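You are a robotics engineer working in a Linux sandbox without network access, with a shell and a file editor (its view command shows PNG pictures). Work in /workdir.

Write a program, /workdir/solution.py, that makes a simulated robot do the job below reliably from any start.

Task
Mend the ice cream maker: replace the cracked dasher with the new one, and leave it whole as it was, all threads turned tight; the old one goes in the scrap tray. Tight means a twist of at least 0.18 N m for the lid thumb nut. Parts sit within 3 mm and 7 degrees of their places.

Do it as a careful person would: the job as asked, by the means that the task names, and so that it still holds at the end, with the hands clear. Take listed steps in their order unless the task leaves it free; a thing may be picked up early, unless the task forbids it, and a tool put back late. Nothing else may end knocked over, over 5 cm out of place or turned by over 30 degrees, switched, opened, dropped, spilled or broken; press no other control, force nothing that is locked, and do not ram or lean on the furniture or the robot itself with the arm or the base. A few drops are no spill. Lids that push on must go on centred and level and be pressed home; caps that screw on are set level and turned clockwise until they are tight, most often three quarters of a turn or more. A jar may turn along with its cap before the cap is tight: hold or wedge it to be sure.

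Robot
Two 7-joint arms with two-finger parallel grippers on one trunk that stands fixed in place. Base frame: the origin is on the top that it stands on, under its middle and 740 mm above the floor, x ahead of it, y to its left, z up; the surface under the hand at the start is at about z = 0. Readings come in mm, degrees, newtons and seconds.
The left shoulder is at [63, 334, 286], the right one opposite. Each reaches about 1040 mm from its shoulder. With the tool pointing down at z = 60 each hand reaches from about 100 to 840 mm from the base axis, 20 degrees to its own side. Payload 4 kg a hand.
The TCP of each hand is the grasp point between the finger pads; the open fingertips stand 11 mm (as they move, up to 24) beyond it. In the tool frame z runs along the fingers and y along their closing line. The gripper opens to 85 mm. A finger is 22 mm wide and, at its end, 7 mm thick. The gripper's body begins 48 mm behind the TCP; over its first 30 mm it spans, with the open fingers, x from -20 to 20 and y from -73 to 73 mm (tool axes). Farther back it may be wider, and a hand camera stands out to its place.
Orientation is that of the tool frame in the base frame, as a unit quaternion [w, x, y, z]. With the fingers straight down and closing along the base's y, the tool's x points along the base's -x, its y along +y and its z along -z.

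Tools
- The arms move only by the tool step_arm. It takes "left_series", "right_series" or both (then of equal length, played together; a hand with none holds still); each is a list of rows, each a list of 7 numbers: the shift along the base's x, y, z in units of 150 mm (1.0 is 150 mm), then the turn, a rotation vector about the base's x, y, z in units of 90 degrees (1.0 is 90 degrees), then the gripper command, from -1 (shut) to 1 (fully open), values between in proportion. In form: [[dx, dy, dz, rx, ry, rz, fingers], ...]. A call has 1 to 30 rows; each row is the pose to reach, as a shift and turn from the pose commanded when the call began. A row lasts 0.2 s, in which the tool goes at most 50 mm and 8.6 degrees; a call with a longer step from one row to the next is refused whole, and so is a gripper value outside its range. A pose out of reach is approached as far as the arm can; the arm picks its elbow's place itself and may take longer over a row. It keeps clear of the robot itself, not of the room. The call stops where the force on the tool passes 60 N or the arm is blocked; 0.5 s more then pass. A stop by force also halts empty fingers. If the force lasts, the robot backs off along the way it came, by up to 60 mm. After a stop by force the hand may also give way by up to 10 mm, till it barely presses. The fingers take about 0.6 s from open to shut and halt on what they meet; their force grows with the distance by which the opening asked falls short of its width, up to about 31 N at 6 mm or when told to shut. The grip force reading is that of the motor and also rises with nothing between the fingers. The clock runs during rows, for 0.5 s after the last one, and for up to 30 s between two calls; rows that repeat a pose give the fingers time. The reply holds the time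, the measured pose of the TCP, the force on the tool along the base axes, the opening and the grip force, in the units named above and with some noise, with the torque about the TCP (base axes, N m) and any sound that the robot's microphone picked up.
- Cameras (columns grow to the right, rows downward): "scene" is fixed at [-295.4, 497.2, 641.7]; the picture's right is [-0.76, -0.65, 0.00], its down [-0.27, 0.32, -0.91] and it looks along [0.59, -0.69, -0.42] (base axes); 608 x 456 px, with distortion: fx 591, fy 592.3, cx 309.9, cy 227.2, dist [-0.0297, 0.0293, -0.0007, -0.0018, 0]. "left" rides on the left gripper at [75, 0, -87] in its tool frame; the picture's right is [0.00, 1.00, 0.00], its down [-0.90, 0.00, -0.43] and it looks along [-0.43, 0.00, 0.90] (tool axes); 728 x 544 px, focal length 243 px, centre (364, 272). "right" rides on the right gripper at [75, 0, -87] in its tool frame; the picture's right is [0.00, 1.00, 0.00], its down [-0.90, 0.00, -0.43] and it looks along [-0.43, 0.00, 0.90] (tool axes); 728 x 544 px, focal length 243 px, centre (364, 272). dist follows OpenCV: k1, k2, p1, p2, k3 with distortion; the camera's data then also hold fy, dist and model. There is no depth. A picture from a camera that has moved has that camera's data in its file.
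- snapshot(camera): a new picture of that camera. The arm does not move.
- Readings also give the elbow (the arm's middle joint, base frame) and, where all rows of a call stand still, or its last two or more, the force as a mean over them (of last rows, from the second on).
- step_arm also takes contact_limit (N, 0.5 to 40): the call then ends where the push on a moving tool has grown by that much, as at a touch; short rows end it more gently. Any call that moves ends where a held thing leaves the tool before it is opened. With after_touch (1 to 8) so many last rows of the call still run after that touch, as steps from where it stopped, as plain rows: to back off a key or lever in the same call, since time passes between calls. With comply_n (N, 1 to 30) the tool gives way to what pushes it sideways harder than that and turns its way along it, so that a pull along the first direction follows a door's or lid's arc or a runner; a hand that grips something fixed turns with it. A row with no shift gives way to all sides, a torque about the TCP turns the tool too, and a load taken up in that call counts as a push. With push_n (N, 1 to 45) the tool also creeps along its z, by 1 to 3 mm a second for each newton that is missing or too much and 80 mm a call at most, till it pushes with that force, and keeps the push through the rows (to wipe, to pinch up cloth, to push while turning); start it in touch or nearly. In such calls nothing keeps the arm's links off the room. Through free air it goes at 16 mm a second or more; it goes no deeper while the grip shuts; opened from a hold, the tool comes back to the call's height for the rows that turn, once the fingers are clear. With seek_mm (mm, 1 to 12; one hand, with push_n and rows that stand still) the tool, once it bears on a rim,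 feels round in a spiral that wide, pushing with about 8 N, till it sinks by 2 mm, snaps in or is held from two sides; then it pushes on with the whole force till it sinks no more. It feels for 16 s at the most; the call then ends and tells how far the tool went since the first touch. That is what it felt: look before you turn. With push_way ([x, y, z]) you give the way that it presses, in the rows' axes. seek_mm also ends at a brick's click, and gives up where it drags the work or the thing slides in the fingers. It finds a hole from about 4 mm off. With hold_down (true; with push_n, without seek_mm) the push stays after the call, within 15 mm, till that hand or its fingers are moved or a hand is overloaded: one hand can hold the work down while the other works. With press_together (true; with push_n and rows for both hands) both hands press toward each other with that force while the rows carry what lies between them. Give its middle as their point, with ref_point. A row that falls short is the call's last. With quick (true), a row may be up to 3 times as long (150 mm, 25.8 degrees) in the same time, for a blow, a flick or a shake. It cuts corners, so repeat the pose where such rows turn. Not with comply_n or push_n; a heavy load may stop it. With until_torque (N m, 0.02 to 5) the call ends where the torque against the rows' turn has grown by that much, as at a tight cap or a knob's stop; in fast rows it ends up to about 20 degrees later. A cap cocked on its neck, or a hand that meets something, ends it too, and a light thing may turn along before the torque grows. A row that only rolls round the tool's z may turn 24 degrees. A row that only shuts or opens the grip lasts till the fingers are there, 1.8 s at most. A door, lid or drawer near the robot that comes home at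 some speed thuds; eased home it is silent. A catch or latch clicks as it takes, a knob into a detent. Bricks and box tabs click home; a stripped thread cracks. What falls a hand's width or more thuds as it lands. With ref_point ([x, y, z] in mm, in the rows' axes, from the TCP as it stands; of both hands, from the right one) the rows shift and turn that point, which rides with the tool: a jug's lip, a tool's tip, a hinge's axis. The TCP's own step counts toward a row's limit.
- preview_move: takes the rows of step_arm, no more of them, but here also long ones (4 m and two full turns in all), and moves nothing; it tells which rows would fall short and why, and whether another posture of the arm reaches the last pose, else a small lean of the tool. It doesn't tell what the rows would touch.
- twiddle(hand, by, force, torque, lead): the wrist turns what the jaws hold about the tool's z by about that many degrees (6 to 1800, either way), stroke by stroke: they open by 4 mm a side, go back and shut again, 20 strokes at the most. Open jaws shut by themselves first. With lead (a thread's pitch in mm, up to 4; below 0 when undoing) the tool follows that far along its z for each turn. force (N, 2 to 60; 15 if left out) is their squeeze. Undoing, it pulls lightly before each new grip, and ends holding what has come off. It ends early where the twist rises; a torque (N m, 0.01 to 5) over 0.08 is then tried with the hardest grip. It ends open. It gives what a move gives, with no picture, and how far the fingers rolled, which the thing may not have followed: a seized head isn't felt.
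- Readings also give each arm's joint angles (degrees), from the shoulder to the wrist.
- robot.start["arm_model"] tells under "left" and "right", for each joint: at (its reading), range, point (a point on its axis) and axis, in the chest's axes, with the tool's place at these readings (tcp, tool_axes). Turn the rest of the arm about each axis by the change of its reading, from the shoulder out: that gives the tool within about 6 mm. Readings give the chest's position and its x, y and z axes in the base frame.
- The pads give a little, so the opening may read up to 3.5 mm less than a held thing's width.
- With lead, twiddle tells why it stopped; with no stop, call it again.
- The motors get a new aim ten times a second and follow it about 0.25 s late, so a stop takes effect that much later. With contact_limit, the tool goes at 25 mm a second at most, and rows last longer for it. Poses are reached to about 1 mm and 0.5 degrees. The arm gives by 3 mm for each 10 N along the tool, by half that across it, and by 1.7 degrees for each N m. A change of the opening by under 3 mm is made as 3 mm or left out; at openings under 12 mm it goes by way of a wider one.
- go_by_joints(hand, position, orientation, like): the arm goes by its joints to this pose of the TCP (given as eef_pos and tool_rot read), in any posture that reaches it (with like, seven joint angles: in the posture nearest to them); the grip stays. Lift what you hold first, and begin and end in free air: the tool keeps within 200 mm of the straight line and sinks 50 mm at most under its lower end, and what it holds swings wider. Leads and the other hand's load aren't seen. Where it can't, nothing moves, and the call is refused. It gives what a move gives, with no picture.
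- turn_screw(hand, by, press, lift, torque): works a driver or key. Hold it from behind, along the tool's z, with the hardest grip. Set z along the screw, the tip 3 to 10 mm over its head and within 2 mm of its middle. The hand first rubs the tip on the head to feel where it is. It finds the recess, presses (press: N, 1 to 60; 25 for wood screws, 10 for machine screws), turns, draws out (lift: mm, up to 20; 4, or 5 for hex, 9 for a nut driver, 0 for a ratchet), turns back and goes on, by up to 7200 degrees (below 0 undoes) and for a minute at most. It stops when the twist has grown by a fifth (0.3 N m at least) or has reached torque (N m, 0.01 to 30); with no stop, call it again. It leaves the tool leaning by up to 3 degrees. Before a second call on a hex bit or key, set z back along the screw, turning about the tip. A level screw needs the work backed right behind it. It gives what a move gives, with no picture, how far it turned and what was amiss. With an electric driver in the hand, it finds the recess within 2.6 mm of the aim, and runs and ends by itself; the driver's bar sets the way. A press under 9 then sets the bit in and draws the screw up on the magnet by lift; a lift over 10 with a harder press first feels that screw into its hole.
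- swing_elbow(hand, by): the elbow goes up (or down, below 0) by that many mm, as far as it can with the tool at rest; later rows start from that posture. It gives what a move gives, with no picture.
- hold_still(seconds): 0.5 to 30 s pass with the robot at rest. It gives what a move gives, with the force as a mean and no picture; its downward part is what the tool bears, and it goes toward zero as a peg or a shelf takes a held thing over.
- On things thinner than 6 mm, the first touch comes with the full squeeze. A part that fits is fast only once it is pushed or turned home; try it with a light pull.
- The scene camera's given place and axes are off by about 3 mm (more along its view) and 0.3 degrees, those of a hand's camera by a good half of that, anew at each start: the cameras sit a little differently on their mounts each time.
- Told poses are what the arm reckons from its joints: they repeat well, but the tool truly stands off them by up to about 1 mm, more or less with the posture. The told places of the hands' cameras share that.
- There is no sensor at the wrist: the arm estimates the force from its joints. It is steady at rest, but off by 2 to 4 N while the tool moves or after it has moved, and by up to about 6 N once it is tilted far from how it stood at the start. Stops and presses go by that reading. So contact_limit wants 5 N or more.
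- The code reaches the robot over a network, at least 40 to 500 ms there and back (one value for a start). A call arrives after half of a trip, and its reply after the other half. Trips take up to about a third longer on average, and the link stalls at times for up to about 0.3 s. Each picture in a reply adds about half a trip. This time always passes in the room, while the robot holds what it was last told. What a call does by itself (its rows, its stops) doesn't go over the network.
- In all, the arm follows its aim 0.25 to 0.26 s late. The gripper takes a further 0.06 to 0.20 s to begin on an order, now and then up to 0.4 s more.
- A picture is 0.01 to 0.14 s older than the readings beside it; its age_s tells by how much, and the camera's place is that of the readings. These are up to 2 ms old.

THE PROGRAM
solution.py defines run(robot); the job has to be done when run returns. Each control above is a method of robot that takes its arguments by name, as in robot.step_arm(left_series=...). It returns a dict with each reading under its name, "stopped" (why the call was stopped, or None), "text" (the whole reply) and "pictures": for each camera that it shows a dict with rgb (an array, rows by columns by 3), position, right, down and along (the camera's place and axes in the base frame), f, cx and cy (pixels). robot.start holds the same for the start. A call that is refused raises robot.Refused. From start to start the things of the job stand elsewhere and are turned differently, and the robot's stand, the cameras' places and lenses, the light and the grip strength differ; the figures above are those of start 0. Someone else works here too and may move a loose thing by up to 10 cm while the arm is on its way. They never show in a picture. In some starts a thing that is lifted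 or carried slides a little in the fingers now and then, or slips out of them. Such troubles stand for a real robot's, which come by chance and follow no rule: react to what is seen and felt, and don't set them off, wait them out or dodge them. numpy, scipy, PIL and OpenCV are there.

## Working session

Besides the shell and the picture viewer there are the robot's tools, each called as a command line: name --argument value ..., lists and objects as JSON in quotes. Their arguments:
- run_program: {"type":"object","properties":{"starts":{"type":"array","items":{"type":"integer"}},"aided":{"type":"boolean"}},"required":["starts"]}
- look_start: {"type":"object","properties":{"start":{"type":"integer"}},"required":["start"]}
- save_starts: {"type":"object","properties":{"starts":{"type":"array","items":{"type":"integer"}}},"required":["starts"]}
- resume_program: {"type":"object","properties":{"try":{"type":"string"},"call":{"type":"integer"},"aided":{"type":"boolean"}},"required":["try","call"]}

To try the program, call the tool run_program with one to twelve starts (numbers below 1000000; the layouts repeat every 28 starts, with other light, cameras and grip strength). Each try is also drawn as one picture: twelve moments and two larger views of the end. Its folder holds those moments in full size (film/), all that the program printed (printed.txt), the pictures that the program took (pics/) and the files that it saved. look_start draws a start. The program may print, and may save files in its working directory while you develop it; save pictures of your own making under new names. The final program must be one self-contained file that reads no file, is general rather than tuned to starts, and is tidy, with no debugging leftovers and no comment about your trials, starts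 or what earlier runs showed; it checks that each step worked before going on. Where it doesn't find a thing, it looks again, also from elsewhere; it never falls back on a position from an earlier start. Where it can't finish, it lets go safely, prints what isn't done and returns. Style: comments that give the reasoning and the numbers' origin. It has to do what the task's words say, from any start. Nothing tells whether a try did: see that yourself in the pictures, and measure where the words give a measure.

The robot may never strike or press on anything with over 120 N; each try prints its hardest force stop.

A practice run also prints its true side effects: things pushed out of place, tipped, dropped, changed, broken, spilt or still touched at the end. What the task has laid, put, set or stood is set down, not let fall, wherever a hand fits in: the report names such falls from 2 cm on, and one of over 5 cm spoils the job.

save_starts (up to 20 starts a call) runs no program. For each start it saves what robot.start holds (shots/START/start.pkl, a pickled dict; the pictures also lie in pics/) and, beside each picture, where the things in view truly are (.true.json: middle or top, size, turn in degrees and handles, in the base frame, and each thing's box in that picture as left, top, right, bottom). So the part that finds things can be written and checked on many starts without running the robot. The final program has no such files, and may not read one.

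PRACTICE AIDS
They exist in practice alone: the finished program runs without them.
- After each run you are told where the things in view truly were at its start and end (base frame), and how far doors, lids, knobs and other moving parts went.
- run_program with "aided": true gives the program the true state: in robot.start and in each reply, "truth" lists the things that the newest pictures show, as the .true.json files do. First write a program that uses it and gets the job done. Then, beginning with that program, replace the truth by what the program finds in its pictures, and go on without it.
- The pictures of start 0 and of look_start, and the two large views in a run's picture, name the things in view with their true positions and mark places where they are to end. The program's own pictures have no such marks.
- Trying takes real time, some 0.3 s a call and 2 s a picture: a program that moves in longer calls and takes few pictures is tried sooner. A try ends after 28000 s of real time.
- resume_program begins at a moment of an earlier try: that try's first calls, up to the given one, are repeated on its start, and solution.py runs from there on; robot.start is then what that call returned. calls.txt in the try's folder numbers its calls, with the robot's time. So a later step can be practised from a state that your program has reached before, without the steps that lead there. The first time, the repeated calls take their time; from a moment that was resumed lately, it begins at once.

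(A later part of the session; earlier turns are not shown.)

run_program --starts '[5,13,2,22]' --aided true

```text
start 5: the program ran to its end; ended at 593 s after 255 calls; force stops 0; side effects: none; picture: runs/020_start5/film.png
truly, at the start (base frame, mm): ice cream tub middle [294.0, -157.0, 68.0], turned -109.0 degrees; new dasher middle [337.0, -387.0, 82.0], turned -129.0 degrees; ice cream lid middle [294.0, -157.0, 134.0], turned -109.0 degrees; ice cream crank middle [287.0, -179.0, 176.0], turned -109.0 degrees; lid thumb nut middle [322.0, -74.0, 132.0], turned -109.0 degrees; lid thumb nut middle [266.0, -241.0, 132.0], turned -109.0 degrees; cracked dasher middle [294.0, -157.0, 94.0], turned -109.0 degrees; scrap top [277.0, 136.0, 4.0], turned -56.0 degrees; dasher holder middle [337.0, -387.0, 11.0], turned -129.0 degrees; ice cream leaflet middle [588.0, -165.0, 133.0], turned -103.0 degrees; scrap tray middle [277.0, 136.0, 15.0], turned -56.0 degrees
truly, at the end (base frame, mm): ice cream tub middle [294.0, -157.0, 68.0], turned -109.0 degrees; new dasher middle [294.0, -157.0, 94.0], turned -108.0 degrees; ice cream lid middle [461.0, -540.0, 19.0], turned -180.0 degrees; ice cream crank middle [414.0, -16.0, 23.0], turned -135.0 degrees; lid thumb nut middle [460.0, 151.0, 11.0], turned -133.0 degrees; lid thumb nut middle [190.0, -30.0, 11.0], turned -67.0 degrees; cracked dasher middle [279.0, 135.0, 9.0], turned 34.0 degrees; scrap top [277.0, 136.0, 4.0], turned -56.0 degrees; dasher holder middle [337.0, -387.0, 11.0], turned -129.0 degrees; ice cream leaflet middle [588.0, -165.0, 133.0], turned -103.0 degrees; scrap tray middle [277.0, 136.0, 15.0], turned -56.0 degrees
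Trying to put on the lid: the new dasher no longer stands straight.
Trying to put on the lid: the new dasher is not where it was.
Trying to put on the lid: the new dasher no longer stands straight.
Trying to put on the lid: the new dasher is not where it was.
Trying to put on the lid: neither hand can lay the new dasher aside.
Trying to put on the lid: neither hand can lay the new dasher aside.
Trying to put on the lid: neither hand can lay the new dasher aside.
Trying to put on the lid: neither hand can lay the new dasher aside.
Trying to put on the lid: neither hand can lay the new dasher aside.
Not done: put on the lid; screw the first thumb nut tight; screw the second thumb nut tight; put on the crank.
t 592.6

start 13: the program ran to its end; ended at 592 s after 247 calls; force stops 0; side effects: none; picture: runs/020_start13/film.png
truly, at the start (base frame, mm): ice cream tub middle [223.0, -149.0, 68.0], turned -76.0 degrees; new dasher middle [236.0, -366.0, 82.0], turned -55.0 degrees; ice cream lid middle [223.0, -149.0, 134.0], turned -76.0 degrees; ice cream crank middle [229.0, -171.0, 176.0], turned -76.0 degrees; lid thumb nut middle [203.0, -64.0, 132.0], turned -76.0 degrees; lid thumb nut middle [244.0, -235.0, 132.0], turned -76.0 degrees; cracked dasher middle [223.0, -149.0, 94.0], turned -76.0 degrees; scrap top [325.0, 120.0, 4.0], turned -118.0 degrees; ice cream leaflet middle [628.0, -168.0, 133.0], turned -94.0 degrees; scrap tray middle [325.0, 120.0, 15.0], turned -118.0 degrees; dasher holder middle [236.0, -366.0, 11.0], turned -55.0 degrees
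truly, at the end (base frame, mm): ice cream tub middle [223.0, -149.0, 68.0], turned -76.0 degrees; new dasher middle [223.0, -150.0, 94.0], turned -76.0 degrees; ice cream lid middle [430.0, -480.0, 19.0], turned -90.0 degrees; ice cream crank middle [385.0, -166.0, 23.0], turned -135.0 degrees; lid thumb nut middle [430.0, -270.0, 11.0], turned -163.0 degrees; lid thumb nut middle [428.0, -29.0, 11.0], turned -91.0 degrees; cracked dasher middle [325.0, 120.0, 9.0], turned -28.0 degrees; scrap top [325.0, 120.0, 4.0], turned -118.0 degrees; ice cream leaflet middle [628.0, -168.0, 133.0], turned -94.0 degrees; scrap tray middle [325.0, 120.0, 15.0], turned -118.0 degrees
Trying to put in the new dasher: the new dasher is not where it was.
Trying to put on the lid: the lid is not where it was.
Trying to put on the lid: the new dasher no longer stands straight.
Trying to put on the lid: the new dasher is not where it was.
Trying to put on the lid: neither hand can lay the new dasher aside.
Trying to put on the lid: neither hand can lay the new dasher aside.
Trying to put on the lid: neither hand can lay the new dasher aside.
Trying to put on the lid: neither hand can lay the new dasher aside.
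Trying to put on the lid: neither hand can lay the new dasher aside.
Trying to put on the lid: neither hand can lay the new dasher aside.
Not done: put on the lid; screw the first thumb nut tight; screw the second thumb nut tight; put on the crank.
t 591.5

start 2: the program ran to its end; ended at 472 s after 197 calls; force stops 0; side effects: none; picture: runs/020_start2/film.png
truly, at the start (base frame, mm): ice cream tub middle [221.0, -120.0, 68.0], turned -142.0 degrees; new dasher middle [245.0, -358.0, 82.0], turned -86.0 degrees; ice cream lid middle [221.0, -120.0, 134.0], turned -142.0 degrees; ice cream crank middle [203.0, -133.0, 176.0], turned -142.0 degrees; lid thumb nut middle [291.0, -66.0, 132.0], turned -142.0 degrees; lid thumb nut middle [152.0, -173.0, 132.0], turned -142.0 degrees; cracked dasher middle [221.0, -120.0, 94.0], turned -142.0 degrees; scrap top [337.0, 133.0, 4.0], turned -113.0 degrees; ice cream leaflet middle [579.0, -226.0, 133.0], turned -80.0 degrees; scrap tray middle [337.0, 133.0, 15.0], turned -113.0 degrees; dasher holder middle [245.0, -358.0, 11.0], turned -86.0 degrees
truly, at the end (base frame, mm): ice cream tub middle [221.0, -120.0, 68.0], turned -142.0 degrees; new dasher middle [221.0, -120.0, 94.0], turned 38.0 degrees; ice cream lid middle [580.0, 150.0, 19.0], turned -135.0 degrees; ice cream crank middle [354.0, -226.0, 23.0], turned -135.0 degrees; lid thumb nut middle [160.0, 30.0, 11.0], turned -169.0 degrees; lid thumb nut middle [370.0, -121.0, 11.0], turned -137.0 degrees; cracked dasher middle [336.0, 132.0, 9.0], turned 157.0 degrees; scrap top [337.0, 133.0, 4.0], turned -113.0 degrees; ice cream leaflet middle [579.0, -226.0, 133.0], turned -80.0 degrees; dasher holder middle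 [245.0, -358.0, 11.0], turned -86.0 degrees; scrap tray middle [337.0, 133.0, 15.0], turned -113.0 degrees
Trying to put in the new dasher: the new dasher is not where it was.
Trying to put in the new dasher: neither hand can lay the new dasher aside.
Trying to put in the new dasher: neither hand can lay the new dasher aside.
Trying to put in the new dasher: neither hand can lay the new dasher aside.
Trying to put in the new dasher: neither hand can lay the new dasher aside.
Trying to put in the new dasher: neither hand can lay the new dasher aside.
Trying to put in the new dasher: neither hand can lay the new dasher aside.
Trying to put in the new dasher: neither hand can lay the new dasher aside.
Trying to put in the new dasher: neither hand can lay the new dasher aside.
Not done: put in the new dasher; put on the lid; screw the first thumb nut tight; screw the second thumb nut tight; put on the crank.
t 472.1

start 22: the program ran to its end; ended at 487 s after 209 calls; force stops 0; side effects: none; picture: runs/020_start22/film.png
truly, at the start (base frame, mm): ice cream tub middle [193.0, -121.0, 68.0], turned -126.0 degrees; new dasher middle [205.0, -397.0, 82.0], turned -125.0 degrees; ice cream lid middle [193.0, -121.0, 134.0], turned -126.0 degrees; ice cream crank middle [180.0, -139.0, 176.0], turned -126.0 degrees; lid thumb nut middle [245.0, -50.0, 132.0], turned -126.0 degrees; lid thumb nut middle [141.0, -191.0, 132.0], turned -126.0 degrees; cracked dasher middle [193.0, -121.0, 94.0], turned -126.0 degrees; scrap top [338.0, 141.0, 4.0], turned -100.0 degrees; ice cream leaflet middle [476.0, -254.0, 133.0], turned -92.0 degrees; scrap tray middle [338.0, 141.0, 15.0], turned -100.0 degrees; dasher holder middle [205.0, -397.0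, 11.0], turned -125.0 degrees
truly, at the end (base frame, mm): ice cream tub middle [193.0, -121.0, 68.0], turned -126.0 degrees; new dasher middle [193.0, -121.0, 94.0], turned -127.0 degrees; ice cream lid middle [581.0, -628.0, 19.0], turned 134.0 degrees; ice cream crank middle [159.0, 68.0, 23.0], turned -90.0 degrees; lid thumb nut middle [490.0, 60.0, 11.0], turned -178.0 degrees; lid thumb nut middle [280.0, -270.0, 11.0], turned -153.0 degrees; cracked dasher middle [337.0, 139.0, 9.0], turned -10.0 degrees; scrap top [338.0, 141.0, 4.0], turned -100.0 degrees; dasher holder middle [205.0, -397.0, 11.0], turned -125.0 degrees; ice cream leaflet middle [476.0, -254.0, 133.0], turned -92.0 degrees; scrap tray middle [338.0, 141.0, 15.0], turned -100.0 degrees
Trying to take off the lid: the lid slipped out of the fingers.
Trying to put in the new dasher: the new dasher slipped out of the fingers.
Trying to put in the new dasher: neither hand can lay the new dasher aside.
Trying to put in the new dasher: neither hand can lay the new dasher aside.
Trying to put in the new dasher: neither hand can lay the new dasher aside.
Trying to put in the new dasher: neither hand can lay the new dasher aside.
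Trying to put in the new dasher: neither hand can lay the new dasher aside.
Trying to put in the new dasher: neither hand can lay the new dasher aside.
Trying to put in the new dasher: neither hand can lay the new dasher aside.
Trying to put in the new dasher: neither hand can lay the new dasher aside.
Not done: put in the new dasher; put on the lid; screw the first thumb nut tight; screw the second thumb nut tight; put on the crank.
t 486.7
```

```bash
cd /workdir; wc -l dev/src/*.py; cat dev/src/00_head.py dev/src/10_things.py
```

```text
   79 dev/src/00_head.py
  225 dev/src/10_things.py
  175 dev/src/20_arm.py
  299 dev/src/30_vision.py
  266 dev/src/40_plan.py
  323 dev/src/50_job.py
   55 dev/src/60_run.py
 1422 total
"""Mend the ice cream maker: replace the cracked dasher with the new one.

The order is the leaflet's, backwards and then forwards: crank, thumb nuts and lid come off and
wait on the table, the cracked dasher is laid in the scrap tray, the new one is stood in the can,
and lid, nuts and crank go back on.

Every thing is a model of a few boxes and cylinders. The models serve to find the things in the
pictures, to fit their outlines for an exact place, and to keep the arms clear of them. The hand
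looks before each grip and before each setting down, and goes the last stretch by touch. A step
that meets something unexpected raises Trouble and is planned anew from what is seen then.

Units are mm, degrees and newtons; poses are 4 x 4 matrices, in the base frame unless told otherwise.
"""
from functools import cache
from itertools import product, repeat

import cv2
import numpy as np
from numpy.linalg import inv, norm
from scipy.ndimage import gaussian_filter1d
from scipy.spatial import ConvexHull
from scipy.spatial.transform import Rotation


class Trouble(Exception):
    """A step did not go as expected; the text says what was seen or felt."""


# ---------------------------------------------------------------------------------------- poses

def motion(way, rotation):
    """The pose that turns by a rotation vector and then shifts; stacks of them give a stack."""
    way, rotation = np.broadcast_arrays(way, np.radians(rotation))
    pose = np.tile(np.eye(4), (*way.shape[:-1], 1, 1))
    pose[..., :3, 3] = way
    pose[..., :3, :3] = Rotation.from_rotvec(rotation.reshape(-1, 3).copy()).as_matrix().reshape(*way.shape, 3)
    return pose


def shift(x=0.0, y=0.0, z=0.0):
    return motion(np.stack(np.broadcast_arrays(x, y, z), -1), np.zeros(3))


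def turn(x=0.0, y=0.0, z=0.0):
    return motion(np.zeros(3), np.stack(np.broadcast_arrays(x, y, z), -1))


def apply(pose, points):
    """Points carried along by one pose, or by each of a stack of poses."""
    return points @ np.swapaxes(pose[..., :3, :3], -1, -2) + pose[..., None, :3, 3]


def yaw_of(pose):
    return np.degrees(np.arctan2(pose[1, 0], pose[0, 0]))


def lean_of(tools):
    """How far tool poses lean from pointing straight down."""
    return np.degrees(np.arccos(np.clip(-tools[..., 2, 2], -1, 1)))


def tilt_between(one, other):
    """How far one pose is tipped against another, whatever their yaws."""
    return np.degrees(np.arccos(np.clip(one[2, :3] @ other[2, :3], -1, 1)))


def difference(start, end):
    """The shift and the rotation vector, in base axes, that lead from one pose to another."""
    rotation = Rotation.from_matrix(end[:3, :3] @ start[:3, :3].T)
    return end[:3, 3] - start[:3, 3], rotation.as_rotvec(degrees=True)


def apart(one, other, mm, degrees):
    step, rotation = difference(one, other)
    return norm(step) > mm or norm(rotation) > degrees


DOWN = np.diag([-1.0, 1.0, -1.0, 1.0])  # fingers straight down, closing along y


# --------------------------------------------------------------------------------------- things

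WHITE, PALE, GREY, BLACK, RED, YELLOW, PINE, PLAIN = range(8)  # PLAIN pieces are not looked for


class Piece:
    """A box or an upright cylinder of one colour, in the frame of the thing it belongs to.

    `hollow` makes a vessel of it, open at the top: the thickness of its wall and of its floor.
    """

    def __init__(self, colour, is_round, half, pose, hollow=None):
        self.colour, self.is_round, self.half, self.pose = colour, is_round, np.array(half, float), pose
        self.hollow = hollow

    def distance(self, points):
        """Distance of points (in the piece's own frame) from its surface, negative inside."""
        over = np.abs(points) - self.half
        if self.is_round:
            over = np.stack([np.hypot(points[..., 0], points[..., 1]) - self.half[0], over[..., 2]], -1)
        distance = norm(np.maximum(over, 0), axis=-1) + np.minimum(over.max(-1), 0)
        if self.hollow:
            wall, floor = self.hollow
            to_wall = -over[..., :-1].max(-1) - wall
            to_wall = np.where(to_wall > 0, np.hypot(to_wall, np.maximum(over[..., -1], 0)), to_wall)
            return np.maximum(distance, np.minimum(to_wall, points[..., 2] + self.half[2] - floor))
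        return distance

    def hit(self, eye, rays):
        """At what multiple of its length each ray from the eye meets the piece; infinite if never."""
        rays = np.where(rays == 0, 1e-9, rays)
        middle, spread = -eye / rays, self.half / np.abs(rays)
        if self.is_round:
            square = (rays[:, :2] ** 2).sum(1, keepdims=True)
            middle[:, :2] = nearest = -rays[:, :2] @ eye[:2, None] / square
            chord = nearest ** 2 + (self.half[0] ** 2 - eye[:2] @ eye[:2]) / square
            spread[:, :2] = np.sign(chord) * np.sqrt(np.abs(chord))
        enter, leave = (middle - spread).max(1), (middle + spread).min(1)
        is_open = self.distance(eye + enter[:, None] * rays) > 0.01 if self.hollow else False
        return np.where((enter > 0) & (enter < leave), np.where(is_open, leave, enter), np.inf)

    def edges(self):
        """Rows for points along the edges: place, the two faces' normals, radius and inner depth.

        The flanks of a cylinder depend on the view: they are points of its axis, with a radius.
        """
        axes, depth = np.eye(3), np.median(self.half)
        spacing = max(2.5, depth / 10)

        def along(axis):
            count = int(2 * self.half[axis] / spacing) + 1
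            return np.outer((2 * np.arange(count) + 1) / count - 1, self.half * axes[axis])

        if self.is_round:
            angles = np.linspace(0, 2 * np.pi, int(2 * np.pi * self.half[0] / spacing), endpoint=False)
            sides = np.stack([np.cos(angles), np.sin(angles), 0 * angles], 1)
            rows = [((side + end) * self.half, side, end, 0) for side in sides for end in (axes[2], -axes[2])]
            rows += [(point, axes[0], side, self.half[0]) for point in along(2) for side in (axes[1], -axes[1])]
        else:
            rows = [(point + (first + second) * self.half, first, second, 0) for k in range(3) for point in along(k)
                    for first in (axes[k - 1], -axes[k - 1]) for second in (axes[k - 2], -axes[k - 2])]
        return np.array([np.r_[(*row, depth)] for row in rows])


def box(colour, xs, ys, zs, pose=np.eye(4), hollow=None):
    low, high = np.array([xs, ys, zs], float).T
    return Piece(colour, False, (high - low) / 2, pose @ shift(*(high + low) / 2), hollow)


def cylinder(colour, radius, zs, x=0.0, y=0.0, hollow=None):
    return Piece(colour, True, (radius, radius, (zs[1] - zs[0]) / 2), shift(x, y, np.mean(zs)), hollow)


# The sizes are measured in the hand cameras' pictures. Each origin lies in the underside; x runs
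# along the ears of tub and lid, the crank's arm, the dasher's paddle and the long side of the rest.
STUD_X = 88.0
TUB = [cylinder(PALE, 70.2, (0, 114.6), hollow=(19, 18)), cylinder(PLAIN, 52, (17, 114), hollow=(1, 1)),
       box(PALE, (65, 101.5), (-13.8, 13.8), (96, 114.6)), box(PALE, (-101.5, -65), (-13.8, 13.8), (96, 114.6)),
       cylinder(PLAIN, 3, (115, 135), STUD_X), cylinder(PLAIN, 3, (115, 135), -STUD_X)]
LID = [cylinder(PALE, 70, (0, 5)), box(PALE, (-102.2, 102.2), (-14.1, 14.1), (0, 5)), cylinder(PALE, 18, (5, 38))]
NUT = [cylinder(BLACK, 14, (8.7, 20)), cylinder(BLACK, 9, (0, 8.7))]
CRANK = [box(RED, (-15.7, 15.7), (-15.7, 15.7), (0, 20.7)), box(RED, (0, 60.5), (-6.5, 6.5), (14, 21)),
         cylinder(WHITE, 8.5, (21, 43), 52)]
HOLDER = [box(PINE, (-54.7, 54.7), (-34.7, 34.7), (0, 21))]
TRAY = [box(GREY, (-99, 99), (-69, 69), (0, 30), hollow=(3, 4))]
LEAFLET = [box(PALE, (-210, 210), (0, 303), (0, 2), shift(y=-95) @ turn(x=61)),
           box(PALE, (-210, 210), (-96, 96), (0, 3))]


def dasher(colour):
    return [cylinder(colour, 5, (2, 135)), box(colour, (-3.5, 3.5), (-3.5, 3.5), (135, 151.5)),
            *[box(colour, (x - 4.8, x + 4.8), (-1.9, 1.9), (16.3, 87.7)) for x in (-43, 43)],
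            *[box(colour, (-47.8, 47.8), (-1.9, 1.9), (z - 4.2, z + 4.2)) for z in (20.5, 52, 83.5)]]


PINCH = 10.0  # the middle of the closed pads' useful length lies this far beyond the TCP


class Grasp:
    """The ways to pinch a part at a point where it is `width` thick, as tool poses in its frame.

    The closing line lies level in the part at one of the yaws; the hand may lean any way about it.
    """

    def __init__(self, point, width, yaws, cost=0.0):
        self.width, self.cost = width, cost
        yaw, lean = np.array(list(product(yaws, range(0, 360, 10)))).T
        self.tools = shift(*point) @ turn(z=yaw) @ DOWN @ turn(y=lean) @ shift(z=-PINCH)


class Thing:
    """A rigid thing. It rests `on` another thing, in a hand or (None) freely in the room.

    tips: turns about x and y that give the stances in which it can lie on the table, handiest first.
    """

    def __init__(self, name, pieces, on=None, local=None, tips=((0, 0),)):
        self.name, self.pieces, self.on, self.local = name, pieces, on, local
        self.lost = local is None  # then it has to be looked for, and its pose is only where it was last
        self.corners = np.vstack([apply(p.pose, np.array(list(product((-1, 1), repeat=3))) * p.half) for p in pieces])
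        self.low, self.high = self.corners.min(0), self.corners.max(0)
        self.middle = (self.low + self.high) / 2
        axes = [np.linspace(a, b, int((b - a) / 20) + 2) for a, b in zip(self.low, self.high)]
        grid = np.array(list(product(*axes)))
        self.points = grid[self.distance(grid, np.eye(4)) < 8]  # a rough cloud for clearance checks
        self.stances = np.array([shift(z=-apply(turn(*tip), self.corners)[:, 2].min()) @ turn(*tip) for tip in tips])

    @property
    def pose(self):
        return self.local if self.on is None else self.on.pose @ self.local

    @property
    def root(self):
        """The thing that this one stands on, or else itself."""
        return self.on if isinstance(self.on, Thing) else self

    def rest(self, on, pose):
        self.on, self.local, self.lost = on, pose if on is None else inv(on.pose) @ pose, False

    def centre(self, poses):
        return apply(poses, self.middle[None])[..., 0, :]

    def distance(self, points, pose=None):
        pose = self.pose if pose is None else pose
        return np.min([p.distance(apply(inv(pose @ p.pose), points)) for p in self.pieces], axis=0)


class Part(Thing):
    """A thing that is handled.

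    seat: its place in the tub's frame; entry: how high over the seat it can first meet the machine;
    lift: the way up from the seat into free air; lean: how far the hand may lean to fit it;
    nudges: offsets to feel round with when it does not go in at once.
    """

    def __init__(self, name, pieces, on, seat, grasps, entry, lift, lean, nudges=(), tips=((0, 0),)):
        super().__init__(name, pieces, on, seat, tips)
        self.seat, self.grasps, self.entry, self.lift, self.lean = seat, grasps, entry, lift, lean
        self.nudges = [np.eye(4), *nudges]
        self.width = grasps[0].width  # where it is being held
        self.origin = on, seat  # where it was taken from
        self.fell_from, self.threaded = None, pieces is NUT


def ring(radius, count):
    return [shift(radius * np.cos(a), radius * np.sin(a)) for a in np.linspace(0, 2 * np.pi, count, endpoint=False)]


def twists(*angles):
    return [turn(z=sign * angle) for angle in angles for sign in (1, -1)]


class World:
    """What is known of the things on the table."""

    def __init__(self):
        self.tub, self.holder = Thing('tub', TUB), Thing('dasher holder', HOLDER)
        self.tray, self.leaflet = Thing('scrap tray', TRAY), Thing('leaflet', LEAFLET)
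        # The nudges are about as wide as each fit's play: 1.2 mm and 6 degrees for the crank's
        # square hole, 0.7 mm for a nut, 1 mm and 0.7 degrees for the lid, 3 mm for the dasher.
        self.crank = Part('crank', CRANK, self.tub, shift(z=153),
                          [Grasp((0, 0, 17), 32, (0, 180)), Grasp((52, 0, 35), 17, (0, 90, 180, 270), cost=4)],
                          entry=17, lift=60, lean=26, nudges=ring(1.6, 6) + twists(7) + ring(3.2, 12),
                          tips=[(0, 0), (0, -90), (0, 18), (0, -159), (90, 0), (-90, 0)])
        self.nuts = [Part(name, NUT, self.tub, shift(x, 0, 121), [Grasp((0, 0, 18.5), 28, range(0, 360, 30))],
                          entry=14, lift=55, lean=14, nudges=ring(1.0, 6) + ring(2.0, 12),
                          tips=[(0, 0), (0, 90), (0, 180)])
                     for name, x in (('first thumb nut', STUD_X), ('second thumb nut', -STUD_X))]
        self.lid = Part('lid', LID, self.tub, shift(z=115), [Grasp((0, 0, 26), 36, (90, -90, 60, -60, 120, -120))],
                        entry=55, lift=100, lean=26, nudges=ring(1.4, 6) + twists(0.9, 1.8) + ring(2.8, 12))
        shaft = [Grasp((0, 0, 124), 10, (90, -90)), Grasp((0, 0, 124), 10, (60, -60, 120, -120), cost=3),
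                 Grasp((0, 0, 108), 10, (90, -90), cost=3)]
        self.old, self.new = (Part(name, dasher(colour), self.tub, shift(z=18), shaft,
                                   entry=97, lift=135, lean=75, nudges=ring(4, 6) + ring(8, 10), tips=[(90, 0), (-90, 0)])
                              for name, colour in (('cracked dasher', YELLOW), ('new dasher', WHITE)))
        self.new.on, self.new.local = self.holder, shift(z=6)
        self.table = None  # the corners of its outline
        self.bases = [self.tub, self.holder, self.tray, self.leaflet]
        self.dashers = [self.old, self.new]
        self.parts = [self.crank, *self.nuts, self.lid, *self.dashers]
        self.things = self.bases + self.parts

    def placed(self):
        """The things that have been seen somewhere."""
        return [thing for thing in self.things if thing.root.local is not None]

    def settle(self, thing, pose):
        """Note the pose at which a thing was found, and what it rests on there."""
        if thing is self.tub and thing.local is not None and pose[:3, 0] @ thing.pose[:3, 0] < 0:
            pose = pose @ turn(z=180)  # without its crank it looks the same either way round
        thing.rest(None, pose)
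        if thing in self.parts:
            thing.fell_from = None
            off = inv(self.tub.pose @ thing.seat) @ pose
            in_tray = apply(inv(self.tray.pose) @ pose, thing.corners)
            if norm(off[:2, 3]) < 12 and -6 < off[2, 3] < thing.entry + 5 and tilt_between(off, np.eye(4)) < 25:
                thing.rest(self.tub, pose)
            elif thing is self.new and norm((pose - self.holder.pose)[:3, 3]) < 12 and pose[2, 2] > 0.9:
                thing.rest(self.holder, pose)
            elif thing is self.old and (np.abs(in_tray) < self.tray.high + 2).all():
                thing.rest(self.tray, pose)
            thing.threaded = thing.threaded and thing.on is self.tub
            if thing.threaded:
                thing.local = thing.seat
```

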